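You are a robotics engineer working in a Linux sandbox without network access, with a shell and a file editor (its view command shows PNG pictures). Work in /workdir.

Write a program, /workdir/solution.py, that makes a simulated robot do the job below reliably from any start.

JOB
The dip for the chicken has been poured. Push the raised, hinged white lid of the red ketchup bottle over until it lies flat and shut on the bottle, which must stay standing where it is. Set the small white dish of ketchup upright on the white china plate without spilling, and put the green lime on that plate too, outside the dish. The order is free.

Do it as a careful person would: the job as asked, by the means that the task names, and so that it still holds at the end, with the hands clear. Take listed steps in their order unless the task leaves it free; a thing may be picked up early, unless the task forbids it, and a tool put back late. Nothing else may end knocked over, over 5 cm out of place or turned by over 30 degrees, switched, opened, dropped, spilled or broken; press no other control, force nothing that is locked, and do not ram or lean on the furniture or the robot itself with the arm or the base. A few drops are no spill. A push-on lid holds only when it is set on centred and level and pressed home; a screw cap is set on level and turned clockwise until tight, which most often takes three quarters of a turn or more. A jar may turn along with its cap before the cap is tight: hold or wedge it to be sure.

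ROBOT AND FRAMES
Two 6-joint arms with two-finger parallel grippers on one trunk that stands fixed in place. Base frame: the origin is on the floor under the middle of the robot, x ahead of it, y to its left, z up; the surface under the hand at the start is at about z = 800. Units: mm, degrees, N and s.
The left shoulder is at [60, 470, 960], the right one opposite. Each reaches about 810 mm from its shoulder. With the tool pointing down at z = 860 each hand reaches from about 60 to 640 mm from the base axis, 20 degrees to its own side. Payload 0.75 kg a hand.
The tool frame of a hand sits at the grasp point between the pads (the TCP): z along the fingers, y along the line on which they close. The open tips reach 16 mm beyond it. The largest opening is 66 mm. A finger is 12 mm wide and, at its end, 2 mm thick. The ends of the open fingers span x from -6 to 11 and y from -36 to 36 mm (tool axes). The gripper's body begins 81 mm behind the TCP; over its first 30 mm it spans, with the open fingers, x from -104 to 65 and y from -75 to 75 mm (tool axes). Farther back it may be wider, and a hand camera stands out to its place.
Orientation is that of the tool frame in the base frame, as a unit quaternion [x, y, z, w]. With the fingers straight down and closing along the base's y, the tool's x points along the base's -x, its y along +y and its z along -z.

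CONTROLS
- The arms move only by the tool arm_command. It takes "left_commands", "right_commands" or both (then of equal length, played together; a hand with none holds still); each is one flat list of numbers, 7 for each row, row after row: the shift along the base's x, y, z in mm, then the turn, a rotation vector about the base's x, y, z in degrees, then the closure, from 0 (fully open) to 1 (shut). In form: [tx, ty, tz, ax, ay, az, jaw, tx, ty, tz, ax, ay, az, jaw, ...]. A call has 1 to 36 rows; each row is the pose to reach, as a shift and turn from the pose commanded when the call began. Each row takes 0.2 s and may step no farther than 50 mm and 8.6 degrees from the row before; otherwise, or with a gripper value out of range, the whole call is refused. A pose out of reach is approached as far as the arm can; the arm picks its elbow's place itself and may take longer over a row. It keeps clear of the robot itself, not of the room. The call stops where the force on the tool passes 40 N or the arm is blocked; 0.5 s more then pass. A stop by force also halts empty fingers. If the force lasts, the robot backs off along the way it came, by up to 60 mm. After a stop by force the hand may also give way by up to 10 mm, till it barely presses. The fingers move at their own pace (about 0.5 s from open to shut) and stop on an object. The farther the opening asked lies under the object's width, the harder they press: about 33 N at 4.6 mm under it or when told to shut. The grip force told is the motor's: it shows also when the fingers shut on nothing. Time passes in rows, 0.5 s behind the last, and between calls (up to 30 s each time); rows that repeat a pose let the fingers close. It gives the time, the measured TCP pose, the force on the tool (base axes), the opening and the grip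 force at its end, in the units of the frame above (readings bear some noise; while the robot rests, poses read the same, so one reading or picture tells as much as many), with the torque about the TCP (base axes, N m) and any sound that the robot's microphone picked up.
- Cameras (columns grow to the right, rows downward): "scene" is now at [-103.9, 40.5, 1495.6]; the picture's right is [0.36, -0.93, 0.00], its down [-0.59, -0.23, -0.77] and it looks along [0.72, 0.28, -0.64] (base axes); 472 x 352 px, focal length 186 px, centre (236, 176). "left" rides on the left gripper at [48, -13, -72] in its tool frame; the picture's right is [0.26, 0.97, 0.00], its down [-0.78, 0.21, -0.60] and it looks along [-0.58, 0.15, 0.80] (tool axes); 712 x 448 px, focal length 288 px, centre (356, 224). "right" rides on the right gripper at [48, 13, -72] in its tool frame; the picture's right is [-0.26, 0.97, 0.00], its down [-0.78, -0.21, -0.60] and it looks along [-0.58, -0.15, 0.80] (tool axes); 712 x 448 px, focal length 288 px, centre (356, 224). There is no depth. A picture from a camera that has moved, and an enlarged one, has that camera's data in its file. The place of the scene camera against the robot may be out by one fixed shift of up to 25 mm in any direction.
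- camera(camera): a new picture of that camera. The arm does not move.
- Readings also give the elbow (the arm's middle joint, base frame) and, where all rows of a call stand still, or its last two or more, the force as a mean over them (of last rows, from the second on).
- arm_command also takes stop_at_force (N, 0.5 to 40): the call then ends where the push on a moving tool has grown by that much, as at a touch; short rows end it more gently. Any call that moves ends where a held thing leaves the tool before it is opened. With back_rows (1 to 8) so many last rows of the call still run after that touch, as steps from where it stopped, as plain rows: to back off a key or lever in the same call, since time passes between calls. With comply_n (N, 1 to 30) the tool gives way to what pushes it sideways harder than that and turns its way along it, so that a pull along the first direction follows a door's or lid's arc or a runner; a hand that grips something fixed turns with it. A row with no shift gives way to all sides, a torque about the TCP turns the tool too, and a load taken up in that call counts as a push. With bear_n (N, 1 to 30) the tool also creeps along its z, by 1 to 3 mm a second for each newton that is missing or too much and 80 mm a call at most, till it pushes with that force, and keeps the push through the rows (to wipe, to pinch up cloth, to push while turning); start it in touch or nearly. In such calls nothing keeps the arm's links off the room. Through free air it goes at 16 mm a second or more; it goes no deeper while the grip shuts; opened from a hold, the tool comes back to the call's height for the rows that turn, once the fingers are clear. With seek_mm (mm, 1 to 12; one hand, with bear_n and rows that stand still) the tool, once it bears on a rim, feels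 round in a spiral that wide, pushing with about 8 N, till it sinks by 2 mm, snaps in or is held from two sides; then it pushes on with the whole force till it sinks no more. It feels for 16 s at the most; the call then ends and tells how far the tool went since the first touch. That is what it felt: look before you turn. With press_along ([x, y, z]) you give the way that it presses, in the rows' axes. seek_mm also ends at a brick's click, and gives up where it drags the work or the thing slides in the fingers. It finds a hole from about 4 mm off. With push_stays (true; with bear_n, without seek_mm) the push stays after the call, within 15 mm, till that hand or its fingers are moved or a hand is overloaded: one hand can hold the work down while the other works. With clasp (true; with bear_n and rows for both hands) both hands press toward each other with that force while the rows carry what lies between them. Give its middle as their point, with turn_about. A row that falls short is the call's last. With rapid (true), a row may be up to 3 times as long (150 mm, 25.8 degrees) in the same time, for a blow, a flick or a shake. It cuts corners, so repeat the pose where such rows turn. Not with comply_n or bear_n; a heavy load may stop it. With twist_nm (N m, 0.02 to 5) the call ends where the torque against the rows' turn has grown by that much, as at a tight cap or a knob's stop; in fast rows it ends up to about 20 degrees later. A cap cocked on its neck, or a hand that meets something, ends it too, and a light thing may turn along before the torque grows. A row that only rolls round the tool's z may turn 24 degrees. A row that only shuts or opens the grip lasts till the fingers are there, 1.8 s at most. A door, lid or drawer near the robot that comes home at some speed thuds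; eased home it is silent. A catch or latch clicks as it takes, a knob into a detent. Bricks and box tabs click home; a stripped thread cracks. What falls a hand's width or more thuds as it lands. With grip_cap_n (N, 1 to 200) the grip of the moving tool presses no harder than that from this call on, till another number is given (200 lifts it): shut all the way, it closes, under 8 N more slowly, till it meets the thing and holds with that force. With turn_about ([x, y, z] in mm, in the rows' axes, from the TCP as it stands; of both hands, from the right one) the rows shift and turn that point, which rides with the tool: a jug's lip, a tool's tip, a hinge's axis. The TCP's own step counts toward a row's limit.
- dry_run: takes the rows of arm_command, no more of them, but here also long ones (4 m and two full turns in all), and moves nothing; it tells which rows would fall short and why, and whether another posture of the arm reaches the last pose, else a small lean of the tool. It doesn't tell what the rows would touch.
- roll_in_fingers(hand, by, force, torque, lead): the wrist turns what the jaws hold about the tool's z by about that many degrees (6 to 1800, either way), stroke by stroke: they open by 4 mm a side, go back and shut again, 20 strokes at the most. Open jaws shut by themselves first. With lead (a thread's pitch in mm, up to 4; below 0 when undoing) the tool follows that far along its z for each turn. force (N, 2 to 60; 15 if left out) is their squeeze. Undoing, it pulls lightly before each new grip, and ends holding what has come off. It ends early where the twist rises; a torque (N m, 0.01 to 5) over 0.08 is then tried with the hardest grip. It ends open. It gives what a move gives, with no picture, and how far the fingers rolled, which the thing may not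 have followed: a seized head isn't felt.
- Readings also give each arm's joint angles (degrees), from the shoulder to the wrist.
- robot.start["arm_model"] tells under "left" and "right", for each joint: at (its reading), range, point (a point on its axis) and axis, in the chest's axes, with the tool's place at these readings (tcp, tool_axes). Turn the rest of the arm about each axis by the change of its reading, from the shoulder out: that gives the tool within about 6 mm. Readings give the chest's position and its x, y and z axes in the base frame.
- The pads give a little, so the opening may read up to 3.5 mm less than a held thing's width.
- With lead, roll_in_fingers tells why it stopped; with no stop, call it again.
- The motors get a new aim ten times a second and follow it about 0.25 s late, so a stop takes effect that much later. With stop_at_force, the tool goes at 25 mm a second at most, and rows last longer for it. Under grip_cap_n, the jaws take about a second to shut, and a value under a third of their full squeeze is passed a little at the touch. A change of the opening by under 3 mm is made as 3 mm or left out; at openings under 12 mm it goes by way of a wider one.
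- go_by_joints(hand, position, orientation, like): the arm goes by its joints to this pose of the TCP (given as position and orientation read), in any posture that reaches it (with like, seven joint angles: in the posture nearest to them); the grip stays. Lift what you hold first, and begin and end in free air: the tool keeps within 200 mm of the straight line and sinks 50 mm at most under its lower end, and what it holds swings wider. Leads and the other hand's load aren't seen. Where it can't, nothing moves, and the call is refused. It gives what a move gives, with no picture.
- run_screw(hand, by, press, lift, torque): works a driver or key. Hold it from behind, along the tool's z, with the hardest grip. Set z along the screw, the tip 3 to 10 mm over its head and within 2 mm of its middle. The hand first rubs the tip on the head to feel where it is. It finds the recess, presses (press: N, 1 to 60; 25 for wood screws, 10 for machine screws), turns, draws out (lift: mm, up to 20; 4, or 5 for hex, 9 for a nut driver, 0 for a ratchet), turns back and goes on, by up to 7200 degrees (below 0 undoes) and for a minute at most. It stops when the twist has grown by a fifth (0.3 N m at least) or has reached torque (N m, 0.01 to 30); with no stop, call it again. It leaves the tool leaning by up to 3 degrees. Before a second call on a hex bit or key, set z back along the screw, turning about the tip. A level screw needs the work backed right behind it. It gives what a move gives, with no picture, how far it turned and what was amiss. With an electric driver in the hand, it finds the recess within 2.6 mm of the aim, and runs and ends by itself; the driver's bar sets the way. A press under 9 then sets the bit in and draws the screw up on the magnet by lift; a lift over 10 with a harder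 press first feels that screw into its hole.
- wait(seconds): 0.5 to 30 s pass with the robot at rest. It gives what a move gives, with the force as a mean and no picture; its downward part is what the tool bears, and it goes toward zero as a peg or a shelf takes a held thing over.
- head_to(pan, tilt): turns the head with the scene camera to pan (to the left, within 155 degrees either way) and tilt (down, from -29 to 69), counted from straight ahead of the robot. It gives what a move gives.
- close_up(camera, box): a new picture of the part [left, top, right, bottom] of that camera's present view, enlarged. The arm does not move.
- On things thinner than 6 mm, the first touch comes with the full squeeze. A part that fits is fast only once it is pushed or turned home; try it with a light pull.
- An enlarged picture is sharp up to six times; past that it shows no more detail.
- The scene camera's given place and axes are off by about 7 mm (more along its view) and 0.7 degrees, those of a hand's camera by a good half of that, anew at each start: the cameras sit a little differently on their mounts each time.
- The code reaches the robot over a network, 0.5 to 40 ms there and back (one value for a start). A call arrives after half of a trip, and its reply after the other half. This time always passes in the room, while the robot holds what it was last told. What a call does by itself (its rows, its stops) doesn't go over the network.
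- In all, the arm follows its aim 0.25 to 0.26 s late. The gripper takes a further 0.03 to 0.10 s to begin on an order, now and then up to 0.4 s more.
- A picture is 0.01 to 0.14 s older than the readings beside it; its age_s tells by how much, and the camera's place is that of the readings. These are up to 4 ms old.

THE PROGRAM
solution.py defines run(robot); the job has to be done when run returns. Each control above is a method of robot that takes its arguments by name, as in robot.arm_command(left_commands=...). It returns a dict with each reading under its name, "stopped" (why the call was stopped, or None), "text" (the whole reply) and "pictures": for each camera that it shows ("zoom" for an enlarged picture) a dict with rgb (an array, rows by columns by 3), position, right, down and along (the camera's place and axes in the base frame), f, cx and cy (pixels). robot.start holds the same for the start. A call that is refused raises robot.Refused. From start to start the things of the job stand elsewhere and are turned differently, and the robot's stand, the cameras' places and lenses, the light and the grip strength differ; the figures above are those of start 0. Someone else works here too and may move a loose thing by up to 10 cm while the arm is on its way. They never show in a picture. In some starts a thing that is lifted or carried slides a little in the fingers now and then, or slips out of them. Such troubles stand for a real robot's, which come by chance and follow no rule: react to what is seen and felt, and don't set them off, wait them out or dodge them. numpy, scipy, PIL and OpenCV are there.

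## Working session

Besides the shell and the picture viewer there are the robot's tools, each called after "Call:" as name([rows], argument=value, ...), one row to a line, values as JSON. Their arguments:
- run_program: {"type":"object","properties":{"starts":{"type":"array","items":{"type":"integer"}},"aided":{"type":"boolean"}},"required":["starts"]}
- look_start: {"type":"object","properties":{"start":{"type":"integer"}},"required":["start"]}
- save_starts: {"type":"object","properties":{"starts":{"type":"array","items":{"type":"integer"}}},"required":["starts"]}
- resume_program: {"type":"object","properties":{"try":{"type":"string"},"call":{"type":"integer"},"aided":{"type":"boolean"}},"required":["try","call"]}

Start 0 reads:
clock: 0.0
left_position: [305.0, 180.5, 1142.5]
left_orientation: [0.0, 1.0, 0.004, -0.005]
left_ft_force: [-0.2, 0.5, -0.8]
left_moment: [-0.03, -0.04, -0.01]
left_width: 66.0
left_grasp_force: 0.2
left_joint angles: [49.7, 7.1, 0.0, 65.1, 0.1, 108.5, 49.7]
left_elbow: [122.1, 397.0, 1250.0]
right_position: [280.7, -623.7, 1133.4]
right_orientation: [0.0, 1.0, 0.007, -0.012]
right_ft_force: [-0.8, 0.4, -0.2]
right_moment: [0.05, 0.01, 0.01]
right_width: 66.0
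right_grasp_force: 0.0
right_joint angles: [-34.8, -14.5, 0.0, 91.5, -0.1, 104.7, -34.8]
right_elbow: [45.9, -460.0, 1264.9]
chest position: [0.1, 0.1, 960.0]
chest axes: [[1.0, 0.0, 0.0], [0.0, 1.0, 0.0], [0.0, 0.0, 1.0]]
head pan, tilt: [21.4, 39.7]
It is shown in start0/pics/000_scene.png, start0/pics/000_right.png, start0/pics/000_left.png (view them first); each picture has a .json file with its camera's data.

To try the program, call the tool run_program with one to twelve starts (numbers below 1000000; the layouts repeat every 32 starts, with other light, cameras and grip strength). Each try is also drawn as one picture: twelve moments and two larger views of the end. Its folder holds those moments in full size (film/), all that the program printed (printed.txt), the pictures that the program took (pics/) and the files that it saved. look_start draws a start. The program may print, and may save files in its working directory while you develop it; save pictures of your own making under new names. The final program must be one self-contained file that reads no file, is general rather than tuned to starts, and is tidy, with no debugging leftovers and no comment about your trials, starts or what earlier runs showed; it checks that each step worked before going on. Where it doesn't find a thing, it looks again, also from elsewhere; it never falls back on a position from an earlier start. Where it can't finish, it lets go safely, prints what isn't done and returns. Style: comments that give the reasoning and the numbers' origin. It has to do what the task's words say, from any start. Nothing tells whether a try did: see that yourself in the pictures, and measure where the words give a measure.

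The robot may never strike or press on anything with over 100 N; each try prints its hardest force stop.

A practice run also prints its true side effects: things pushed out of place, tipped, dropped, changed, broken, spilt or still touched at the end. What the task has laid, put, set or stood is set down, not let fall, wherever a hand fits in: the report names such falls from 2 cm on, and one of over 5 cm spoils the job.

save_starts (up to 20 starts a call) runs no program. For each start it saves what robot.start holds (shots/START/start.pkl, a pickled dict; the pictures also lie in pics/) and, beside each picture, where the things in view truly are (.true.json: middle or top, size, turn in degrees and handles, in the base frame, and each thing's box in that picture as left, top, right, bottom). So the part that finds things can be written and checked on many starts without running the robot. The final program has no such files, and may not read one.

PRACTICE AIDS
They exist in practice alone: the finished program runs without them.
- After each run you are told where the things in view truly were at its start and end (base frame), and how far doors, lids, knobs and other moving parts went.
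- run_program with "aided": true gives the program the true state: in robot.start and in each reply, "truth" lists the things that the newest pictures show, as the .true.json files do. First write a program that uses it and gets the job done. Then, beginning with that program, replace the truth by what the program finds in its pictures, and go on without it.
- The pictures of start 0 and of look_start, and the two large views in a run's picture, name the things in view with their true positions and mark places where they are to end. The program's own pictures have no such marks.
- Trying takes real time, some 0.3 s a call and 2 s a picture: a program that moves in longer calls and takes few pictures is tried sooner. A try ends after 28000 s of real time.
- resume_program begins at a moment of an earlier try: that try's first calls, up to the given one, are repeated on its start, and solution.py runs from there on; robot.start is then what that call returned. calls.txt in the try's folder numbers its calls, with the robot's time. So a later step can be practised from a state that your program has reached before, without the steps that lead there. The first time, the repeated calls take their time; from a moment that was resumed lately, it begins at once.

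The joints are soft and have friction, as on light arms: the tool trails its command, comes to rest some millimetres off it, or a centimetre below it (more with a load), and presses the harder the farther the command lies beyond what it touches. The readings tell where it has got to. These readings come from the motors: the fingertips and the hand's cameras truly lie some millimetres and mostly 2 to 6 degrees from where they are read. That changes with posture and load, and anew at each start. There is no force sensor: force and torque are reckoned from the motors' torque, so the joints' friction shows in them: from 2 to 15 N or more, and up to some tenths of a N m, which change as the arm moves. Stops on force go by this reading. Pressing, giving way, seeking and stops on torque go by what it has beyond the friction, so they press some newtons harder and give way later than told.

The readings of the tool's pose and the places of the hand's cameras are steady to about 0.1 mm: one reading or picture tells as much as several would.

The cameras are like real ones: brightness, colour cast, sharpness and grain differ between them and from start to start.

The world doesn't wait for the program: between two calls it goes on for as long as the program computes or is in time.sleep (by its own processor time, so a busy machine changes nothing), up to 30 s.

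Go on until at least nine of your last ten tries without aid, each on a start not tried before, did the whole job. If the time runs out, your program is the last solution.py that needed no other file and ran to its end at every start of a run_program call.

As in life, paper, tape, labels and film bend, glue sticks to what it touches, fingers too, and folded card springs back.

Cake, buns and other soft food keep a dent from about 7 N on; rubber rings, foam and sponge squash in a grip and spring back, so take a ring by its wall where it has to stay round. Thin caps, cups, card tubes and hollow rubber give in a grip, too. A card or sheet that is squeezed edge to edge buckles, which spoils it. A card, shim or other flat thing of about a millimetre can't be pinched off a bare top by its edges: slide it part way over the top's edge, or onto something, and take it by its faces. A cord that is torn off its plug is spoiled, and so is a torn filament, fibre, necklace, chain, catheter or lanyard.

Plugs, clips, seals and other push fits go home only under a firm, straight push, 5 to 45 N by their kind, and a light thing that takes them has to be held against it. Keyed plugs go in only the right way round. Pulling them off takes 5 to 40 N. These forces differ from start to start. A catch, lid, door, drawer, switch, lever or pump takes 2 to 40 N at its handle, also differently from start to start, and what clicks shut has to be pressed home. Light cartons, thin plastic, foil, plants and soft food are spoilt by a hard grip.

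```bash
cd /workdir; ls -laR . | head -50; cat start0/pics/*.json; nproc; python3 -V; pip list 2>/dev/null
```

```text
.:
total 16
drwxr-xr-x  4 agent agent 4096 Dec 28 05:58 .
drwxr-xr-x 22 root  root  4096 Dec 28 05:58 ..
drwxr-xr-x  2 agent agent 4096 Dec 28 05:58 pics
drwxr-xr-x  3 agent agent 4096 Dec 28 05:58 start0

./pics:
total 8
drwxr-xr-x 2 agent agent 4096 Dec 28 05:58 .
drwxr-xr-x 4 agent agent 4096 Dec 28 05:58 ..

./start0:
total 12
drwxr-xr-x 3 agent agent 4096 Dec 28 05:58 .
drwxr-xr-x 4 agent agent 4096 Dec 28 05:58 ..
drwxr-xr-x 2 agent agent 4096 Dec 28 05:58 pics

./start0/pics:
total 1380
drwxr-xr-x 2 agent agent   4096 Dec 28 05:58 .
drwxr-xr-x 3 agent agent   4096 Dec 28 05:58 ..
-rw-r--r-- 1 agent agent    196 Jan  1  1970 000_left.json
-rw-r--r-- 1 agent agent 547318 Jan  1  1970 000_left.png
-rw-r--r-- 1 agent agent    197 Jan  1  1970 000_right.json
-rw-r--r-- 1 agent agent 580738 Jan  1  1970 000_right.png
-rw-r--r-- 1 agent agent    196 Jan  1  1970 000_scene.json
-rw-r--r-- 1 agent agent 261456 Jan  1  1970 000_scene.png
{"position": [256.8, 167.4, 1214.9], "right": [-0.2554, 0.9668, 0.0097], "down": [0.7809, 0.2004, 0.5917], "along": [0.5701, 0.1588, -0.8061], "f": 287.5, "cx": 356.0, "cy": 224.0, "age_s": 0.033}{"position": [234.7, -612.1, 1207.2], "right": [0.2569, 0.9664, 0.0075], "down": [0.7899, -0.2145, 0.5746], "along": [0.5569, -0.1416, -0.8185], "f": 287.5, "cx": 356.0, "cy": 224.0, "age_s": 0.04}{"position": [-103.9, 40.5, 1495.6], "right": [0.3649, -0.9311, 0.0], "down": [-0.5944, -0.2329, -0.7697], "along": [0.7166, 0.2809, -0.6384], "f": 185.7, "cx": 236.0, "cy": 176.0, "age_s": 0.021}2
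Python 3.13.15
```

View /workdir/start0/pics/000_scene.png

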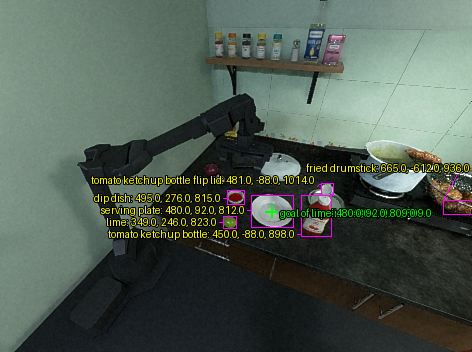

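View /workdir/start0/pics/000_left.png

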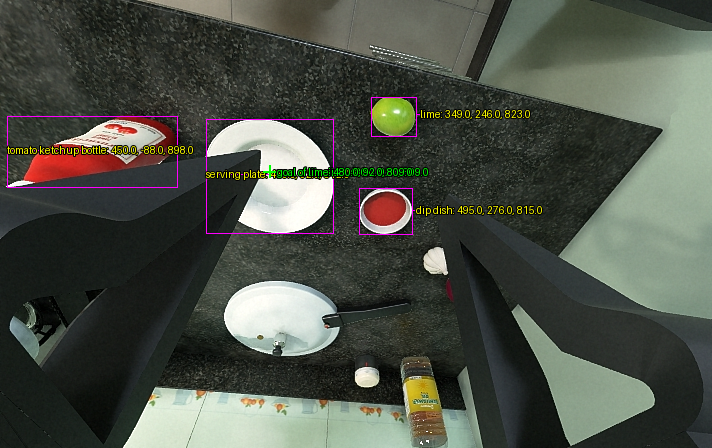

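View /workdir/start0/pics/000_right.png

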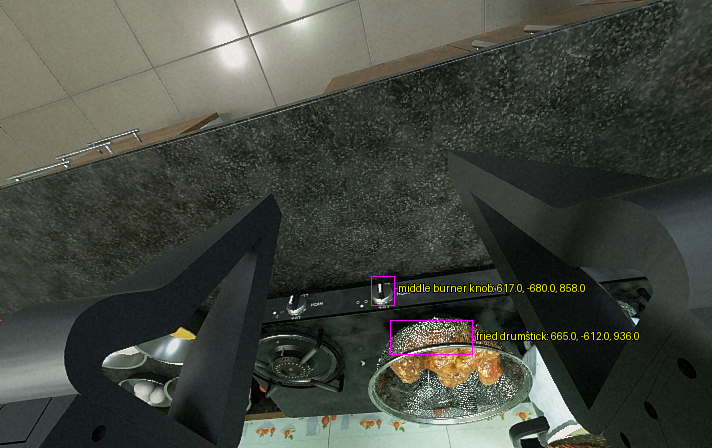

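Call:
save_starts(starts=[0,1,2,3,4,5,6,7,8,9,10,11,12,13,14,15])

```text
shots/0: start.pkl, pics/000_scene.true.json, pics/000_right.true.json, pics/000_left.true.json
shots/1: start.pkl, pics/000_scene.true.json, pics/000_right.true.json, pics/000_left.true.json
shots/2: start.pkl, pics/000_scene.true.json, pics/000_right.true.json, pics/000_left.true.json
shots/3: start.pkl, pics/000_scene.true.json, pics/000_right.true.json, pics/000_left.true.json
shots/4: start.pkl, pics/000_scene.true.json, pics/000_right.true.json, pics/000_left.true.json
shots/5: start.pkl, pics/000_scene.true.json, pics/000_right.true.json, pics/000_left.true.json
shots/6: start.pkl, pics/000_scene.true.json, pics/000_right.true.json, pics/000_left.true.json
shots/7: start.pkl, pics/000_scene.true.json, pics/000_right.true.json, pics/000_left.true.json
shots/8: start.pkl, pics/000_scene.true.json, pics/000_right.true.json, pics/000_left.true.json
shots/9: start.pkl, pics/000_scene.true.json, pics/000_right.true.json, pics/000_left.true.json
shots/10: start.pkl, pics/000_scene.true.json, pics/000_right.true.json, pics/000_left.true.json
shots/11: start.pkl, pics/000_scene.true.json, pics/000_right.true.json, pics/000_left.true.json
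shots/12: start.pkl, pics/000_scene.true.json, pics/000_right.true.json, pics/000_left.true.json
shots/13: start.pkl, pics/000_scene.true.json, pics/000_right.true.json, pics/000_left.true.json
shots/14: start.pkl, pics/000_scene.true.json, pics/000_right.true.json, pics/000_left.true.json
shots/15: start.pkl, pics/000_scene.true.json, pics/000_right.true.json, pics/000_left.true.json
```

Call:
look_start(start=1)

```text
clock: 0.0
left_position: [280.0, 311.9, 1178.3]
left_orientation: [0.0, 1.0, 0.003, -0.003]
left_ft_force: [-0.5, 0.8, 0.1]
left_moment: [-0.02, 0.06, -0.01]
left_width: 66.1
left_grasp_force: 0.2
left_joint angles: [35.8, -12.3, 0.0, 80.3, -0.1, 112.4, 35.7]
left_elbow: [54.7, 472.9, 1266.0]
right_position: [300.6, -470.0, 1158.3]
right_orientation: [0.0, 1.0, 0.001, -0.003]
right_ft_force: [0.1, -0.4, 1.5]
right_moment: [0.01, 0.0, 0.0]
right_width: 66.1
right_grasp_force: 0.1
right_joint angles: [0.0, -19.3, 0.0, 90.7, 0.1, 108.9, -0.1]
right_elbow: [16.8, -470.0, 1262.9]
chest position: [0.1, 0.1, 959.9]
chest axes: [[1.0, 0.0, 0.0], [0.0, 1.0, 0.0], [0.0, 0.0, 1.0]]
head pan, tilt: [3.8, 43.1]
pictures: runs/002_start1/pics/000_scene.png, runs/002_start1/pics/000_right.png, runs/002_start1/pics/000_left.png
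```

Call:
save_starts(starts=[16,17,18,19,20,21,22,23,24,25,26,27,28,29,30,31])

```text
shots/16: start.pkl, pics/000_scene.true.json, pics/000_right.true.json, pics/000_left.true.json
shots/17: start.pkl, pics/000_scene.true.json, pics/000_right.true.json, pics/000_left.true.json
shots/18: start.pkl, pics/000_scene.true.json, pics/000_right.true.json, pics/000_left.true.json
shots/19: start.pkl, pics/000_scene.true.json, pics/000_right.true.json, pics/000_left.true.json
shots/20: start.pkl, pics/000_scene.true.json, pics/000_right.true.json, pics/000_left.true.json
shots/21: start.pkl, pics/000_scene.true.json, pics/000_right.true.json, pics/000_left.true.json
shots/22: start.pkl, pics/000_scene.true.json, pics/000_right.true.json, pics/000_left.true.json
shots/23: start.pkl, pics/000_scene.true.json, pics/000_right.true.json, pics/000_left.true.json
shots/24: start.pkl, pics/000_scene.true.json, pics/000_right.true.json, pics/000_left.true.json
shots/25: start.pkl, pics/000_scene.true.json, pics/000_right.true.json, pics/000_left.true.json
shots/26: start.pkl, pics/000_scene.true.json, pics/000_right.true.json, pics/000_left.true.json
shots/27: start.pkl, pics/000_scene.true.json, pics/000_right.true.json, pics/000_left.true.json
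shots/28: start.pkl, pics/000_scene.true.json, pics/000_right.true.json, pics/000_left.true.json
shots/29: start.pkl, pics/000_scene.true.json, pics/000_right.true.json, pics/000_left.true.json
shots/30: start.pkl, pics/000_scene.true.json, pics/000_right.true.json, pics/000_left.true.json
shots/31: start.pkl, pics/000_scene.true.json, pics/000_right.true.json, pics/000_left.true.json
```

```bash
cd /workdir; ls -R shots/0; cat shots/0/pics/*.true.json; python3 -c "
import pickle,numpy as np
d=pickle.load(open('shots/0/start.pkl','rb'))
for k,v in d.items():
    if k=='pictures':
        for c,p in v.items(): print(c,{a:(b.shape if hasattr(b,'shape') and b.ndim>1 else b) for a,b in p.items()})
    else: print(k,repr(v))
"
```

```text
shots/0:
pics
start.pkl

shots/0/pics:
000_left.json
000_left.png
000_left.true.json
000_right.json
000_right.png
000_right.true.json
000_scene.json
000_scene.png
000_scene.true.json
{"time_s": 0.0, "things": [{"name": "tomato ketchup bottle flip lid", "centre": [481.0, -88.0, 1014.0], "handles": [[485.0, -88.0, 1036.0]], "moves": "turns", "axis": [0.0, 1.0, 0.0], "pivot": [470.0, -88.0, 997.0], "now": 110.0, "shut_open": [0.0, 150.0]}, {"name": "dip dish", "centre": [495.0, 276.0, 815.0], "size": [85.0, 83.0, 30.0], "yaw": -70.0, "tilt": 0, "foot_top_z": [800.0, 830.0], "box": [359, 188, 412, 234]}, {"name": "serving plate", "centre": [480.0, 92.0, 812.0], "size": [190.0, 187.0, 25.0], "yaw": -90.0, "tilt": 0, "foot_top_z": [800.0, 825.0], "box": [206, 119, 333, 233]}, {"name": "lime", "centre": [349.0, 246.0, 823.0], "size": [59.0, 48.0, 46.0], "yaw": 93.0, "tilt": 0, "foot_top_z": [800.0, 846.0], "box": [371, 97, 416, 136]}, {"name": "tomato ketchup bottle", "centre": [450.0, -88.0, 898.0], "size": [82.0, 52.0, 195.0], "yaw": -90.0, "tilt":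 0, "foot_top_z": [800.0, 995.0], "box": [7, 116, 177, 187]}, {"name": "fried drumstick", "centre": [665.0, -612.0, 936.0], "size": [135.0, 53.0, 42.0], "yaw": -90.0, "tilt": 0, "foot_top_z": [914.0, 957.0]}, {"name": "middle burner knob", "centre": [617.0, -680.0, 858.0], "handles": [[606.0, -680.0, 858.0]], "moves": "turns", "axis": [-1.0, 0.03, 0.0], "pivot": [628.0, -680.0, 858.0], "now": -0.0, "shut_open": [0.0, 170.0]}]}{"time_s": 0.0, "things": [{"name": "tomato ketchup bottle flip lid", "centre": [481.0, -88.0, 1014.0], "handles": [[485.0, -88.0, 1036.0]], "moves": "turns", "axis": [0.0, 1.0, 0.0], "pivot": [470.0, -88.0, 997.0], "now": 110.0, "shut_open": [0.0, 150.0]}, {"name": "dip dish", "centre": [495.0, 276.0, 815.0], "size": [85.0, 83.0, 30.0], "yaw": -70.0, "tilt": 0, "foot_top_z": [800.0, 830.0]}, {"name": "serving plate", "centre": [480.0, 92.0, 812.0], "size": [190.0, 187.0, 25.0], "yaw": -90.0, "tilt": 0, "foot_top_z": [800.0, 825.0]}, {"name": "lime", "centre": [349.0, 246.0, 823.0], "size": [59.0, 48.0, 46.0], "yaw": 93.0, "tilt": 0, "foot_top_z": [800.0, 846.0]}, {"name": "tomato ketchup bottle", "centre": [450.0, -88.0, 898.0], "size": [82.0, 52.0, 195.0], "yaw": -90.0, "tilt": 0, "foot_top_z": [800.0, 995.0]}, {"name": "fried drumstick", "centre": [665.0, -612.0, 936.0], "size": [135.0, 53.0, 42.0], "yaw": -90.0, "tilt": 0, "foot_top_z": [914.0, 957.0], "box": [390, 320, 472, 354]}, {"name": "middle burner knob", "centre": [617.0, -680.0, 858.0], "handles": [[606.0, -680.0, 858.0]], "moves": "turns", "axis": [-1.0, 0.03, 0.0], "pivot": [628.0, -680.0, 858.0], "now": -0.0, "shut_open": [0.0, 170.0], "box": [371, 276, 394, 305]}]}{"time_s": 0.0, "things": [{"name": "tomato ketchup bottle flip lid", "centre": [481.0, -88.0, 1014.0], "handles": [[485.0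, -88.0, 1036.0]], "moves": "turns", "axis": [0.0, 1.0, 0.0], "pivot": [470.0, -88.0, 997.0], "now": 110.0, "shut_open": [0.0, 150.0], "box": [321, 183, 333, 195]}, {"name": "dip dish", "centre": [495.0, 276.0, 815.0], "size": [85.0, 83.0, 30.0], "yaw": -70.0, "tilt": 0, "foot_top_z": [800.0, 830.0], "box": [227, 190, 244, 204]}, {"name": "serving plate", "centre": [480.0, 92.0, 812.0], "size": [190.0, 187.0, 25.0], "yaw": -90.0, "tilt": 0, "foot_top_z": [800.0, 825.0], "box": [251, 195, 293, 227]}, {"name": "lime", "centre": [349.0, 246.0, 823.0], "size": [59.0, 48.0, 46.0], "yaw": 93.0, "tilt": 0, "foot_top_z": [800.0, 846.0], "box": [223, 216, 236, 228]}, {"name": "tomato ketchup bottle", "centre": [450.0, -88.0, 898.0], "size": [82.0, 52.0, 195.0], "yaw": -90.0, "tilt": 0, "foot_top_z": [800.0, 995.0], "box": [301, 195, 331, 236]}, {"name": "fried drumstick", "centre": [665.0, -612.0, 936.0], "size": [135.0, 53.0, 42.0], "yaw": -90.0, "tilt": 0, "foot_top_z": [914.0, 957.0], "box": [443, 200, 472, 214]}, {"name": "middle burner knob", "centre": [617.0, -680.0, 858.0], "handles": [[606.0, -680.0, 858.0]], "moves": "turns", "axis": [-1.0, 0.03, 0.0], "pivot": [628.0, -680.0, 858.0], "now": -0.0, "shut_open": [0.0, 170.0]}]}stopped None
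text 'clock: 0.0\nleft_position: [305.0, 180.5, 1142.5]\nleft_orientation: [0.0, 1.0, 0.004, -0.005]\nleft_ft_force: [-0.2, 0.5, -0.8]\nleft_moment: [-0.03, -0.04, -0.01]\nleft_width: 66.0\nleft_grasp_force: 0.2\nleft_joint angles: [49.7, 7.1, 0.0, 65.1, 0.1, 108.5, 49.7]\nleft_elbow: [122.1, 397.0, 1250.0]\nright_position: [280.7, -623.7, 1133.4]\nright_orientation: [0.0, 1.0, 0.007, -0.012]\nright_ft_force: [-0.8, 0.4, -0.2]\nright_moment: [0.05, 0.01, 0.01]\nright_width: 66.0\nright_grasp_force: 0.0\nright_joint angles: [-34.8, -14.5, 0.0, 91.5, -0.1, 104.7, -34.8]\nright_elbow: [45.9, -460.0, 1264.9]\nchest position: [0.1, 0.1, 960.0]\nchest axes: [[1.0, 0.0, 0.0], [0.0, 1.0, 0.0], [0.0, 0.0, 1.0]]\nhead pan, tilt: [21.4, 39.7]'
clock 0.0
left_position [305.0, 180.5, 1142.5]
left_orientation [0.0, 1.0, 0.004, -0.005]
left_ft_force [-0.2, 0.5, -0.8]
left_moment [-0.03, -0.04, -0.01]
left_width 66.0
left_grasp_force 0.2
left_joint angles [49.7, 7.1, 0.0, 65.1, 0.1, 108.5, 49.7]
left_elbow [122.1, 397.0, 1250.0]
right_position [280.7, -623.7, 1133.4]
right_orientation [0.0, 1.0, 0.007, -0.012]
right_ft_force [-0.8, 0.4, -0.2]
right_moment [0.05, 0.01, 0.01]
right_width 66.0
right_grasp_force 0.0
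right_joint angles [-34.8, -14.5, 0.0, 91.5, -0.1, 104.7, -34.8]
right_elbow [45.9, -460.0, 1264.9]
chest position [0.1, 0.1, 960.0]
chest axes [[1.0, 0.0, 0.0], [0.0, 1.0, 0.0], [0.0, 0.0, 1.0]]
head pan, tilt [21.4, 39.7]
scene {'position': array([-103.9,   40.5, 1495.6]), 'right': array([ 0.3649, -0.9311,  0.    ]), 'down': array([-0.5944, -0.2329, -0.7697]), 'along': array([ 0.7166,  0.2809, -0.6384]), 'f': 185.7, 'cx': 236.0, 'cy': 176.0, 'age_s': 0.021, 'rgb': (352, 472, 3)}
right {'position': array([ 234.7, -612.1, 1207.2]), 'right': array([0.2569, 0.9664, 0.0075]), 'down': array([ 0.7899, -0.2145,  0.5746]), 'along': array([ 0.5569, -0.1416, -0.8185]), 'f': 287.5, 'cx': 356.0, 'cy': 224.0, 'age_s': 0.04, 'rgb': (448, 712, 3)}
left {'position': array([ 256.8,  167.4, 1214.9]), 'right': array([-0.2554,  0.9668,  0.0097]), 'down': array([0.7809, 0.2004, 0.5917]), 'along': array([ 0.5701,  0.1588, -0.8061]), 'f': 287.5, 'cx': 356.0, 'cy': 224.0, 'age_s': 0.033, 'rgb': (448, 712, 3)}
arm_model {'left': {'at': [49.72, 7.05, 0.0, 65.13, 0.11, 108.51, 49.67], 'range': [[-175.0, 175.0], [-104.0, 70.0], [0.0, 0.0], [2.0, 178.0], [-175.0, 175.0], [-105.0, 126.0], [-175.0, 175.0]], 'point': [[60.0, 470.0, -48.0], [60.0, 470.0, 0.0], [60.0, 470.0, 0.0], [122.0, 396.8, 290.4], [245.1, 251.5, 351.6], [306.7, 178.9, 382.2], [305.7, 179.8, 277.4]], 'axis': [[0.0, 0.0, -1.0], [0.7629, 0.6466, 0.0], [0.0, 0.0, 0.0], [0.7629, 0.6466, 0.0], [-0.6156, 0.7263, -0.3059], [0.7632, 0.6461, -0.0017], [0.0093, -0.0082, 0.9999]], 'slides': [False, False, False, False, False, False, False], 'tcp': [304.9, 180.6, 182.5], 'tool_axes': [[-1.0, 0.0005, 0.0085], [0.0006, 1.0, 0.0082], [-0.0085, 0.0082, -0.9999]]}, 'right': {'at': [-34.8, -14.5, 0.0, 91.46, -0.13, 104.72, -34.83], 'range': [[-175.0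, 175.0], [-104.0, 70.0], [0.0, 0.0], [2.0, 178.0], [-175.0, 175.0], [-105.0, 126.0], [-175.0, 175.0]], 'point': [[60.0, -470.0, -48.1], [60.0, -470.0, 0.0], [60.0, -470.0, 0.0], [45.6, -460.0, 305.4], [205.6, -571.2, 350.5], [285.6, -626.8, 373.1], [283.0, -625.3, 268.4]], 'axis': [[0.0, 0.0, 1.0], [0.5708, 0.8211, 0.0], [0.0, 0.0, 0.0], [0.5708, 0.8211, 0.0], [0.7999, -0.556, 0.2257], [0.5712, 0.8208, -0.0023], [-0.0252, 0.0148, -0.9996]], 'slides': [False, False, False, False, False, False, False], 'tcp': [280.7, -623.9, 173.4], 'tool_axes': [[-0.9997, 0.0007, 0.0244], [0.001, 0.9999, 0.0148], [-0.0244, 0.0148, -0.9996]]}}
```

View /workdir/runs/002_start1/pics/000_scene.png

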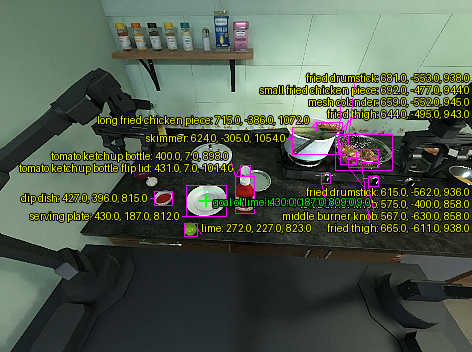

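View /workdir/runs/002_start1/pics/000_left.png

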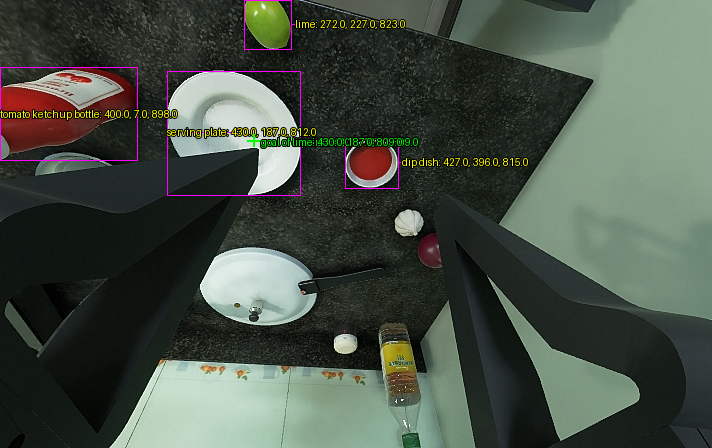

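```bash
cd /workdir; cat > tab.py <<'E'
import json,pickle,numpy as np
for s in range(32):
    T={}
    for c in('scene','left','right'):
        for t in json.load(open(f'shots/{s}/pics/000_{c}.true.json'))['things']: T[t['name']]=t
    d=pickle.load(open(f'shots/{s}/start.pkl','rb'))
    def f(n):
        t=T.get(n)
        return f"{t['centre']} {t.get('size','')} y{t.get('yaw','')}" if t else None
    l=T.get('tomato ketchup bottle flip lid')
    print(s,'B',f('tomato ketchup bottle'),'| lid',l and (l['axis'],l['pivot'],l['now']))
    print('    P',f('serving plate'),'D',f('dip dish'),'L',f('lime'))
    print('    ',d['left_position'],d['right_position'],d['head pan, tilt'],d['chest position'],d['pictures']['scene']['position'],d['pictures']['scene']['f'],d['pictures']['left']['f'])
E
python3 tab.py
```

```text
0 B [450.0, -88.0, 898.0] [82.0, 52.0, 195.0] y-90.0 | lid ([0.0, 1.0, 0.0], [470.0, -88.0, 997.0], 110.0)
    P [480.0, 92.0, 812.0] [190.0, 187.0, 25.0] y-90.0 D [495.0, 276.0, 815.0] [85.0, 83.0, 30.0] y-70.0 L [349.0, 246.0, 823.0] [59.0, 48.0, 46.0] y93.0
     [305.0, 180.5, 1142.5] [280.7, -623.7, 1133.4] [21.4, 39.7] [0.1, 0.1, 960.0] [-103.9   40.5 1495.6] 185.7 287.5
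1 B [400.0, 7.0, 898.0] [82.0, 52.0, 195.0] y-90.0 | lid ([0.0, 1.0, 0.0], [420.0, 7.0, 997.0], 110.0)
    P [430.0, 187.0, 812.0] [190.0, 187.0, 25.0] y-90.0 D [427.0, 396.0, 815.0] [85.0, 83.0, 30.0] y150.0 L [272.0, 227.0, 823.0] [59.0, 48.0, 46.0] y-135.0
     [280.0, 311.9, 1178.3] [300.6, -470.0, 1158.3] [3.8, 43.1] [0.1, 0.1, 959.9] [-100.2    7.1 1489.1] 179.1 287.5
2 B [400.0, 5.0, 898.0] [82.0, 52.0, 195.0] y-90.0 | lid ([0.0, 1.0, 0.0], [420.0, 5.0, 997.0], 110.0)
    P [430.0, 185.0, 812.0] [190.0, 187.0, 25.0] y-90.0 D [446.0, 350.0, 815.0] [85.0, 83.0, 30.0] y-165.0 L [291.0, 373.0, 823.0] [59.0, 48.0, 46.0] y-167.0
     [290.4, 301.6, 1144.1] [300.7, -470.1, 1158.2] [23.7, 42.1] [-0.0, -0.1, 959.9] [-107.9   43.5 1490.9] 231.5 287.5
3 B [400.0, 49.0, 898.0] [82.0, 52.0, 195.0] y-90.0 | lid ([0.0, 1.0, 0.0], [420.0, 49.0, 997.0], 110.0)
    P [429.0, 209.0, 812.0] [190.0, 187.0, 25.0] y-177.0 D [444.0, 403.0, 815.0] [85.0, 83.0, 30.0] y-30.0 L [263.0, 376.0, 823.0] [59.0, 48.0, 46.0] y100.0
     [289.0, 340.2, 1174.2] [300.4, -469.9, 1158.5] [8.5, 48.6] [0.2, -0.2, 959.9] [-108.    14.9 1479.1] 206.7 287.5
4 B [400.0, -31.0, 898.0] [82.0, 52.0, 195.0] y-90.0 | lid ([0.0, 1.0, 0.0], [420.0, -31.0, 997.0], 110.0)
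    P [430.0, 149.0, 812.0] [190.0, 187.0, 25.0] y-90.0 D [492.0, 319.0, 815.0] [85.0, 83.0, 30.0] y97.0 L [292.0, 292.0, 823.0] [59.0, 48.0, 46.0] y-94.0
     [283.0, 213.4, 1143.1] [387.5, -636.1, 1133.3] [26.5, 55.5] [0.1, -0.1, 959.9] [-126.1   40.4 1467.7] 190.3 287.5
5 B [450.0, -52.0, 898.0] [82.0, 52.0, 195.0] y-90.0 | lid ([0.0, 1.0, 0.0], [470.0, -52.0, 997.0], 110.0)
    P [495.0, 131.0, 812.0] [190.0, 187.0, 25.0] y1.0 D [324.0, 307.0, 815.0] [85.0, 83.0, 30.0] y-89.0 L [348.0, 121.0, 823.0] [59.0, 48.0, 46.0] y65.0
     [294.2, 198.3, 1143.7] [300.5, -469.6, 1158.3] [10.2, 55.4] [0.1, -0.1, 960.0] [-117.9   16.  1467.8] 220.4 287.5
6 B [450.0, -75.0, 898.0] [82.0, 52.0, 195.0] y-90.0 | lid ([0.0, 1.0, 0.0], [470.0, -75.0, 997.0], 110.0)
    P [480.0, 105.0, 812.0] [190.0, 187.0, 25.0] y-90.0 D [436.0, 310.0, 815.0] [85.0, 83.0, 30.0] y-169.0 L [319.0, 142.0, 823.0] [59.0, 48.0, 46.0] y21.0
     [308.8, 173.9, 1142.7] [280.8, -623.7, 1132.4] [0.3, 55.6] [-0.1, 0.1, 960.1] [-1.1680e+02  4.0000e-01  1.4676e+03] 212.1 287.5
7 B [450.0, 27.0, 898.0] [82.0, 52.0, 195.0] y-90.0 | lid ([0.0, 1.0, 0.0], [470.0, 27.0, 997.0], 110.0)
    P [480.0, 207.0, 812.0] [190.0, 187.0, 25.0] y-90.0 D [354.0, 429.0, 815.0] [85.0, 83.0, 30.0] y64.0 L [458.0, 386.0, 823.0] [59.0, 48.0, 46.0] y-119.0
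     [292.7, 299.6, 1143.9] [300.5, -470.3, 1158.2] [26.5, 49.1] [0.0, -0.1, 959.9] [-117.8   44.3 1478.4] 239.4 287.5
8 B [400.0, 1.0, 898.0] [82.0, 52.0, 195.0] y-90.0 | lid ([0.0, 1.0, 0.0], [420.0, 1.0, 997.0], 110.0)
    P [430.0, 181.0, 812.0] [190.0, 187.0, 25.0] y-90.0 D [307.0, 430.0, 815.0] [85.0, 83.0, 30.0] y-22.0 L [404.0, 330.0, 823.0] [59.0, 48.0, 46.0] y178.0
     [310.4, 280.3, 1143.1] [300.6, -470.3, 1158.2] [22.3, 42.2] [-0.1, 0.2, 959.9] [-107.1   41.  1490.7] 188.2 287.5
9 B [350.0, -15.0, 898.0] [82.0, 52.0, 195.0] y-90.0 | lid ([0.0, 1.0, 0.0], [370.0, -15.0, 997.0], 110.0)
    P [284.0, 164.0, 812.0] [190.0, 187.0, 25.0] y-104.0 D [331.0, 357.0, 815.0] [85.0, 83.0, 30.0] y68.0 L [233.0, 375.0, 823.0] [59.0, 48.0, 46.0] y-173.0
     [280.6, 310.8, 1143.6] [300.5, -469.8, 1157.9] [20.5, 61.2] [-0.1, -0.0, 960.0] [-130.9   28.4 1459.1] 216.0 287.5
10 B [400.0, -101.0, 898.0] [82.0, 52.0, 195.0] y-90.0 | lid ([0.0, 1.0, 0.0], [420.0, -101.0, 997.0], 110.0)
    P [430.0, 79.0, 812.0] [190.0, 187.0, 25.0] y-90.0 D [351.0, 259.0, 815.0] [85.0, 83.0, 30.0] y58.0 L [263.0, 162.0, 823.0] [59.0, 48.0, 46.0] y-178.0
     [293.0, 198.9, 1142.6] [270.7, -104.5, 1142.4] [3.5, 52.4] [0.1, 0.1, 960.1] [-112.2    5.9 1472.7] 189.7 287.5
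11 B [400.0, -51.0, 898.0] [82.0, 52.0, 195.0] y-90.0 | lid ([0.0, 1.0, 0.0], [420.0, -51.0, 997.0], 110.0)
    P [436.0, 101.0, 812.0] [190.0, 187.0, 25.0] y-89.0 D [417.0, 372.0, 815.0] [85.0, 83.0, 30.0] y51.0 L [287.0, 166.0, 823.0] [59.0, 48.0, 46.0] y-58.0
     [273.6, 225.6, 1143.4] [374.3, -658.3, 1128.5] [8.4, 56.2] [0.1, 0.1, 959.9] [-118.6   13.  1466.6] 188.4 287.5
12 B None | lid ([0.0, 1.0, 0.0], [429.0, -10.0, 997.0], 110.0)
    P [439.0, 170.0, 812.0] [190.0, 187.0, 25.0] y-90.0 D [453.0, 428.0, 815.0] [85.0, 83.0, 30.0] y-20.0 L [319.0, 322.0, 823.0] [59.0, 48.0, 46.0] y-153.0
     [348.9, 369.4, 1143.7] [300.6, -470.0, 1158.0] [5.9, 43.6] [-0.1, 0.3, 960.1] [-101.2   11.  1488.1] 177.5 287.5
13 B [350.0, -7.0, 898.0] [82.0, 52.0, 195.0] y-90.0 | lid ([0.0, 1.0, 0.0], [370.0, -7.0, 997.0], 110.0)
    P [363.0, 183.0, 812.0] [190.0, 187.0, 25.0] y89.0 D [252.0, 406.0, 815.0] [85.0, 83.0, 30.0] y-168.0 L [223.0, 286.0, 823.0] [59.0, 48.0, 46.0] y-84.0
     [302.6, 327.2, 1144.3] [300.4, -469.8, 1158.6] [18.6, 61.7] [-0.1, 0.2, 960.0] [-130.9   25.6 1458.4] 196.4 287.5
14 B None | lid ([0.0, 1.0, 0.0], [420.0, 51.0, 997.0], 110.0)
    P [411.0, 226.0, 812.0] [190.0, 187.0, 25.0] y83.0 D [396.0, 424.0, 815.0] [85.0, 83.0, 30.0] y-179.0 L [274.0, 467.0, 823.0] [59.0, 48.0, 46.0] y-158.0
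     [307.2, 423.8, 1170.3] [300.4, -470.9, 1158.0] [22.2, 40.8] [-0.1, 0.0, 960.1] [-105.6   41.4 1493.5] 232.5 287.5
15 B None | lid ([0.0, 1.0, 0.0], [428.0, -10.0, 997.0], 110.0)
    P [438.0, 170.0, 812.0] [190.0, 187.0, 25.0] y-90.0 D [452.0, 454.0, 815.0] [85.0, 83.0, 30.0] y-73.0 L [342.0, 379.0, 823.0] [59.0, 48.0, 46.0] y27.0
     [279.2, 312.4, 1174.7] [300.3, -469.5, 1158.7] [11.5, 50.0] [-0.0, -0.1, 960.1] [-110.7   19.7 1476.7] 204.8 287.5
16 B [350.0, -96.0, 898.0] [82.0, 52.0, 195.0] y-90.0 | lid ([0.0, 1.0, 0.0], [370.0, -96.0, 997.0], 110.0)
    P [392.0, 98.0, 812.0] [190.0, 187.0, 25.0] y-87.0 D [261.0, 276.0, 815.0] [85.0, 83.0, 30.0] y64.0 L [233.0, 100.0, 823.0] [59.0, 48.0, 46.0] y84.0
     [303.5, 183.3, 1143.0] [282.1, -69.0, 1141.9] [9.6, 53.3] [0.1, 0.1, 959.9] [-114.7   15.5 1471.1] 226.4 287.5
17 B [450.0, -98.0, 898.0] [82.0, 52.0, 195.0] y-90.0 | lid ([0.0, 1.0, 0.0], [470.0, -98.0, 997.0], 110.0)
    P [480.0, 82.0, 812.0] [190.0, 187.0, 25.0] y-90.0 D [507.0, 290.0, 815.0] [85.0, 83.0, 30.0] y-168.0 L [333.0, 229.0, 823.0] [59.0, 48.0, 46.0] y-90.0
     [304.0, 181.7, 1166.5] [277.5, -628.3, 1134.4] [10.6, 51.5] [0.0, -0.1, 959.9] [-112.5   17.8 1474.1] 232.3 287.5
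18 B [450.0, -50.0, 898.0] [82.0, 52.0, 195.0] y-90.0 | lid ([0.0, 1.0, 0.0], [470.0, -50.0, 997.0], 110.0)
    P [480.0, 130.0, 812.0] [190.0, 187.0, 25.0] y-90.0 D [535.0, 345.0, 815.0] [85.0, 83.0, 30.0] y-118.0 L [342.0, 292.0, 823.0] [59.0, 48.0, 46.0] y-89.0
     [291.4, 201.4, 1142.8] [300.5, -470.1, 1158.5] [14.1, 46.7] [-0.0, 0.1, 960.1] [-107.4   25.1 1482.6] 194.8 287.5
19 B [450.0, -121.0, 898.0] [82.0, 52.0, 195.0] y-90.0 | lid ([0.0, 1.0, 0.0], [470.0, -121.0, 997.0], 110.0)
    P [441.0, 45.0, 812.0] [190.0, 187.0, 25.0] y93.0 D [392.0, 326.0, 815.0] [85.0, 83.0, 30.0] y-142.0 L [413.0, 214.0, 823.0] [59.0, 48.0, 46.0] y137.0
     [309.1, 173.8, 1142.3] [272.6, -635.0, 1135.0] [5.6, 53.4] [-0.1, -0.1, 960.0] [-113.9    9.1 1471.1] 210.3 287.5
20 B [350.0, -97.0, 898.0] [82.0, 52.0, 195.0] y-90.0 | lid ([0.0, 1.0, 0.0], [370.0, -97.0, 997.0], 110.0)
    P [380.0, 83.0, 812.0] [190.0, 187.0, 25.0] y-90.0 D [345.0, 289.0, 815.0] [85.0, 83.0, 30.0] y17.0 L [234.0, 150.0, 823.0] [59.0, 48.0, 46.0] y-99.0
     [297.9, 192.6, 1168.9] [279.5, -78.2, 1141.8] [21.3, 45.8] [-0.1, 0.1, 960.2] [-110.3   37.7 1484.1] 179.9 287.5
21 B [350.0, 3.0, 898.0] [82.0, 52.0, 195.0] y-90.0 | lid ([0.0, 1.0, 0.0], [370.0, 3.0, 997.0], 110.0)
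    P [389.0, 171.0, 812.0] [190.0, 187.0, 25.0] y90.0 D [439.0, 352.0, 815.0] [85.0, 83.0, 30.0] y106.0 L [249.0, 365.0, 823.0] [59.0, 48.0, 46.0] y-57.0
     [269.9, 320.1, 1181.2] [300.8, -470.0, 1158.1] [30.1, 43.2] [0.1, -0.1, 960.1] [-114.5   53.6 1489. ] 197.8 287.5
22 B [450.0, -58.0, 898.0] [82.0, 52.0, 195.0] y-90.0 | lid ([0.0, 1.0, 0.0], [470.0, -58.0, 997.0], 110.0)
    P [486.0, 158.0, 812.0] [190.0, 187.0, 25.0] y-89.0 D [479.0, 375.0, 815.0] [85.0, 83.0, 30.0] y17.0 L [335.0, 267.0, 823.0] [59.0, 48.0, 46.0] y20.0
     [277.7, 220.7, 1143.3] [300.7, -469.8, 1158.4] [10.0, 47.6] [0.0, -0.0, 960.0] [-107.    17.6 1480.9] 189.7 287.5
23 B [400.0, -53.0, 898.0] [82.0, 52.0, 195.0] y-90.0 | lid ([0.0, 1.0, 0.0], [420.0, -53.0, 997.0], 110.0)
    P [430.0, 127.0, 812.0] [190.0, 187.0, 25.0] y-90.0 D [346.0, 368.0, 815.0] [85.0, 83.0, 30.0] y13.0 L [269.0, 135.0, 823.0] [59.0, 48.0, 46.0] y155.0
     [284.8, 211.2, 1142.8] [300.6, -470.2, 1158.3] [26.5, 41.8] [-0.0, -0.0, 959.9] [-109.9   48.4 1491.5] 176.2 287.5
24 B None | lid ([0.0, 1.0, 0.0], [370.0, 44.0, 997.0], 110.0)
    P [300.0, 230.0, 812.0] [190.0, 187.0, 25.0] y-34.0 D [399.0, 426.0, 815.0] [85.0, 83.0, 30.0] y175.0 L [242.0, 463.0, 823.0] [59.0, 48.0, 46.0] y111.0
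     [302.2, 398.7, 1143.8] [300.7, -469.7, 1158.0] [25.8, 53.2] [0.1, -0.0, 960.0] [-122.5   40.9 1471.4] 179.4 287.5
25 B None | lid ([0.0, 1.0, 0.0], [420.0, 59.0, 997.0], 110.0)
    P [430.0, 239.0, 812.0] [190.0, 187.0, 25.0] y-90.0 D [434.0, 435.0, 815.0] [85.0, 83.0, 30.0] y1.0 L [277.0, 438.0, 823.0] [59.0, 48.0, 46.0] y40.0
     [369.9, 475.1, 1144.0] [300.8, -469.6, 1158.1] [26.0, 54.4] [-0.0, -0.0, 959.8] [-124.3   40.3 1469.3] 211.2 287.5
26 B [450.0, -25.0, 898.0] [82.0, 52.0, 195.0] y-90.0 | lid ([0.0, 1.0, 0.0], [470.0, -25.0, 997.0], 110.0)
    P [480.0, 155.0, 812.0] [190.0, 187.0, 25.0] y-90.0 D [440.0, 394.0, 815.0] [85.0, 83.0, 30.0] y-180.0 L [320.0, 305.0, 823.0] [59.0, 48.0, 46.0] y1.0
     [290.2, 203.5, 1143.4] [300.6, -470.2, 1158.1] [18.6, 41.3] [-0.1, -0.0, 960.0] [-103.6   34.7 1492.5] 235.8 287.5
27 B [450.0, -82.0, 898.0] [82.0, 52.0, 195.0] y-90.0 | lid ([0.0, 1.0, 0.0], [470.0, -82.0, 997.0], 110.0)
    P [475.0, 104.0, 812.0] [190.0, 187.0, 25.0] y93.0 D [533.0, 314.0, 815.0] [85.0, 83.0, 30.0] y-139.0 L [324.0, 197.0, 823.0] [59.0, 48.0, 46.0] y171.0
     [286.9, 208.4, 1176.9] [282.1, -621.7, 1134.7] [10.9, 46.3] [-0.0, 0.2, 959.9] [-105.7   19.6 1483.2] 183.3 287.5
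28 B [400.0, -53.0, 898.0] [82.0, 52.0, 195.0] y-90.0 | lid ([0.0, 1.0, 0.0], [420.0, -53.0, 997.0], 110.0)
    P [430.0, 127.0, 812.0] [190.0, 187.0, 25.0] y-90.0 D [366.0, 428.0, 815.0] [85.0, 83.0, 30.0] y-44.0 L [278.0, 165.0, 823.0] [59.0, 48.0, 46.0] y-40.0
     [282.4, 214.9, 1143.2] [300.6, -470.2, 1158.4] [27.1, 60.2] [-0.0, -0.0, 960.2] [-133.3   37.7 1460.5] 182.1 287.5
29 B [400.0, -54.0, 898.0] [82.0, 52.0, 195.0] y-90.0 | lid ([0.0, 1.0, 0.0], [420.0, -54.0, 997.0], 110.0)
    P [430.0, 126.0, 812.0] [190.0, 187.0, 25.0] y-90.0 D [411.0, 361.0, 815.0] [85.0, 83.0, 30.0] y-44.0 L [270.0, 164.0, 823.0] [59.0, 48.0, 46.0] y-111.0
     [270.1, 230.0, 1170.7] [300.1, -470.2, 1158.1] [6.5, 56.1] [-0.1, 0.1, 960.1] [-118.1   10.2 1466.7] 192.7 287.5
30 B [350.0, -95.0, 898.0] [82.0, 52.0, 195.0] y-90.0 | lid ([0.0, 1.0, 0.0], [370.0, -95.0, 997.0], 110.0)
    P [380.0, 85.0, 812.0] [190.0, 187.0, 25.0] y-90.0 D [245.0, 256.0, 815.0] [85.0, 83.0, 30.0] y95.0 L [224.0, 144.0, 823.0] [59.0, 48.0, 46.0] y-114.0
     [258.9, 131.2, 1142.3] [300.4, -470.2, 1158.1] [21.8, 60.4] [0.0, -0.1, 960.0] [-130.2   30.6 1460.3] 182.8 287.5
31 B [450.0, -93.0, 898.0] [82.0, 52.0, 195.0] y-90.0 | lid ([0.0, 1.0, 0.0], [470.0, -93.0, 997.0], 110.0)
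    P [480.0, 87.0, 812.0] [190.0, 187.0, 25.0] y-90.0 D [488.0, 393.0, 815.0] [85.0, 83.0, 30.0] y125.0 L [333.0, 128.0, 823.0] [59.0, 48.0, 46.0] y126.0
     [287.2, 208.2, 1143.3] [278.8, -625.8, 1137.5] [7.7, 52.2] [-0.1, -0.1, 960.0] [-112.5   12.8 1473. ] 196.2 287.5
```

```bash
cd /workdir; cat > mont.py <<'E'
import sys,pickle,numpy as np
from PIL import Image
cam=sys.argv[1]; a,b=int(sys.argv[2]),int(sys.argv[3]); n=int(sys.argv[4])
ims=[pickle.load(open(f'shots/{s}/start.pkl','rb'))['pictures'][cam]['rgb'] for s in range(a,b)]
rows=[np.hstack(ims[i:i+n]) for i in range(0,len(ims),n)]
Image.fromarray(np.vstack(rows)).save('/tmp/m_%s.png'%cam)
E
python3 mont.py scene 0 16 4; python3 mont.py left 0 12 3
```

```text
(no output)
```

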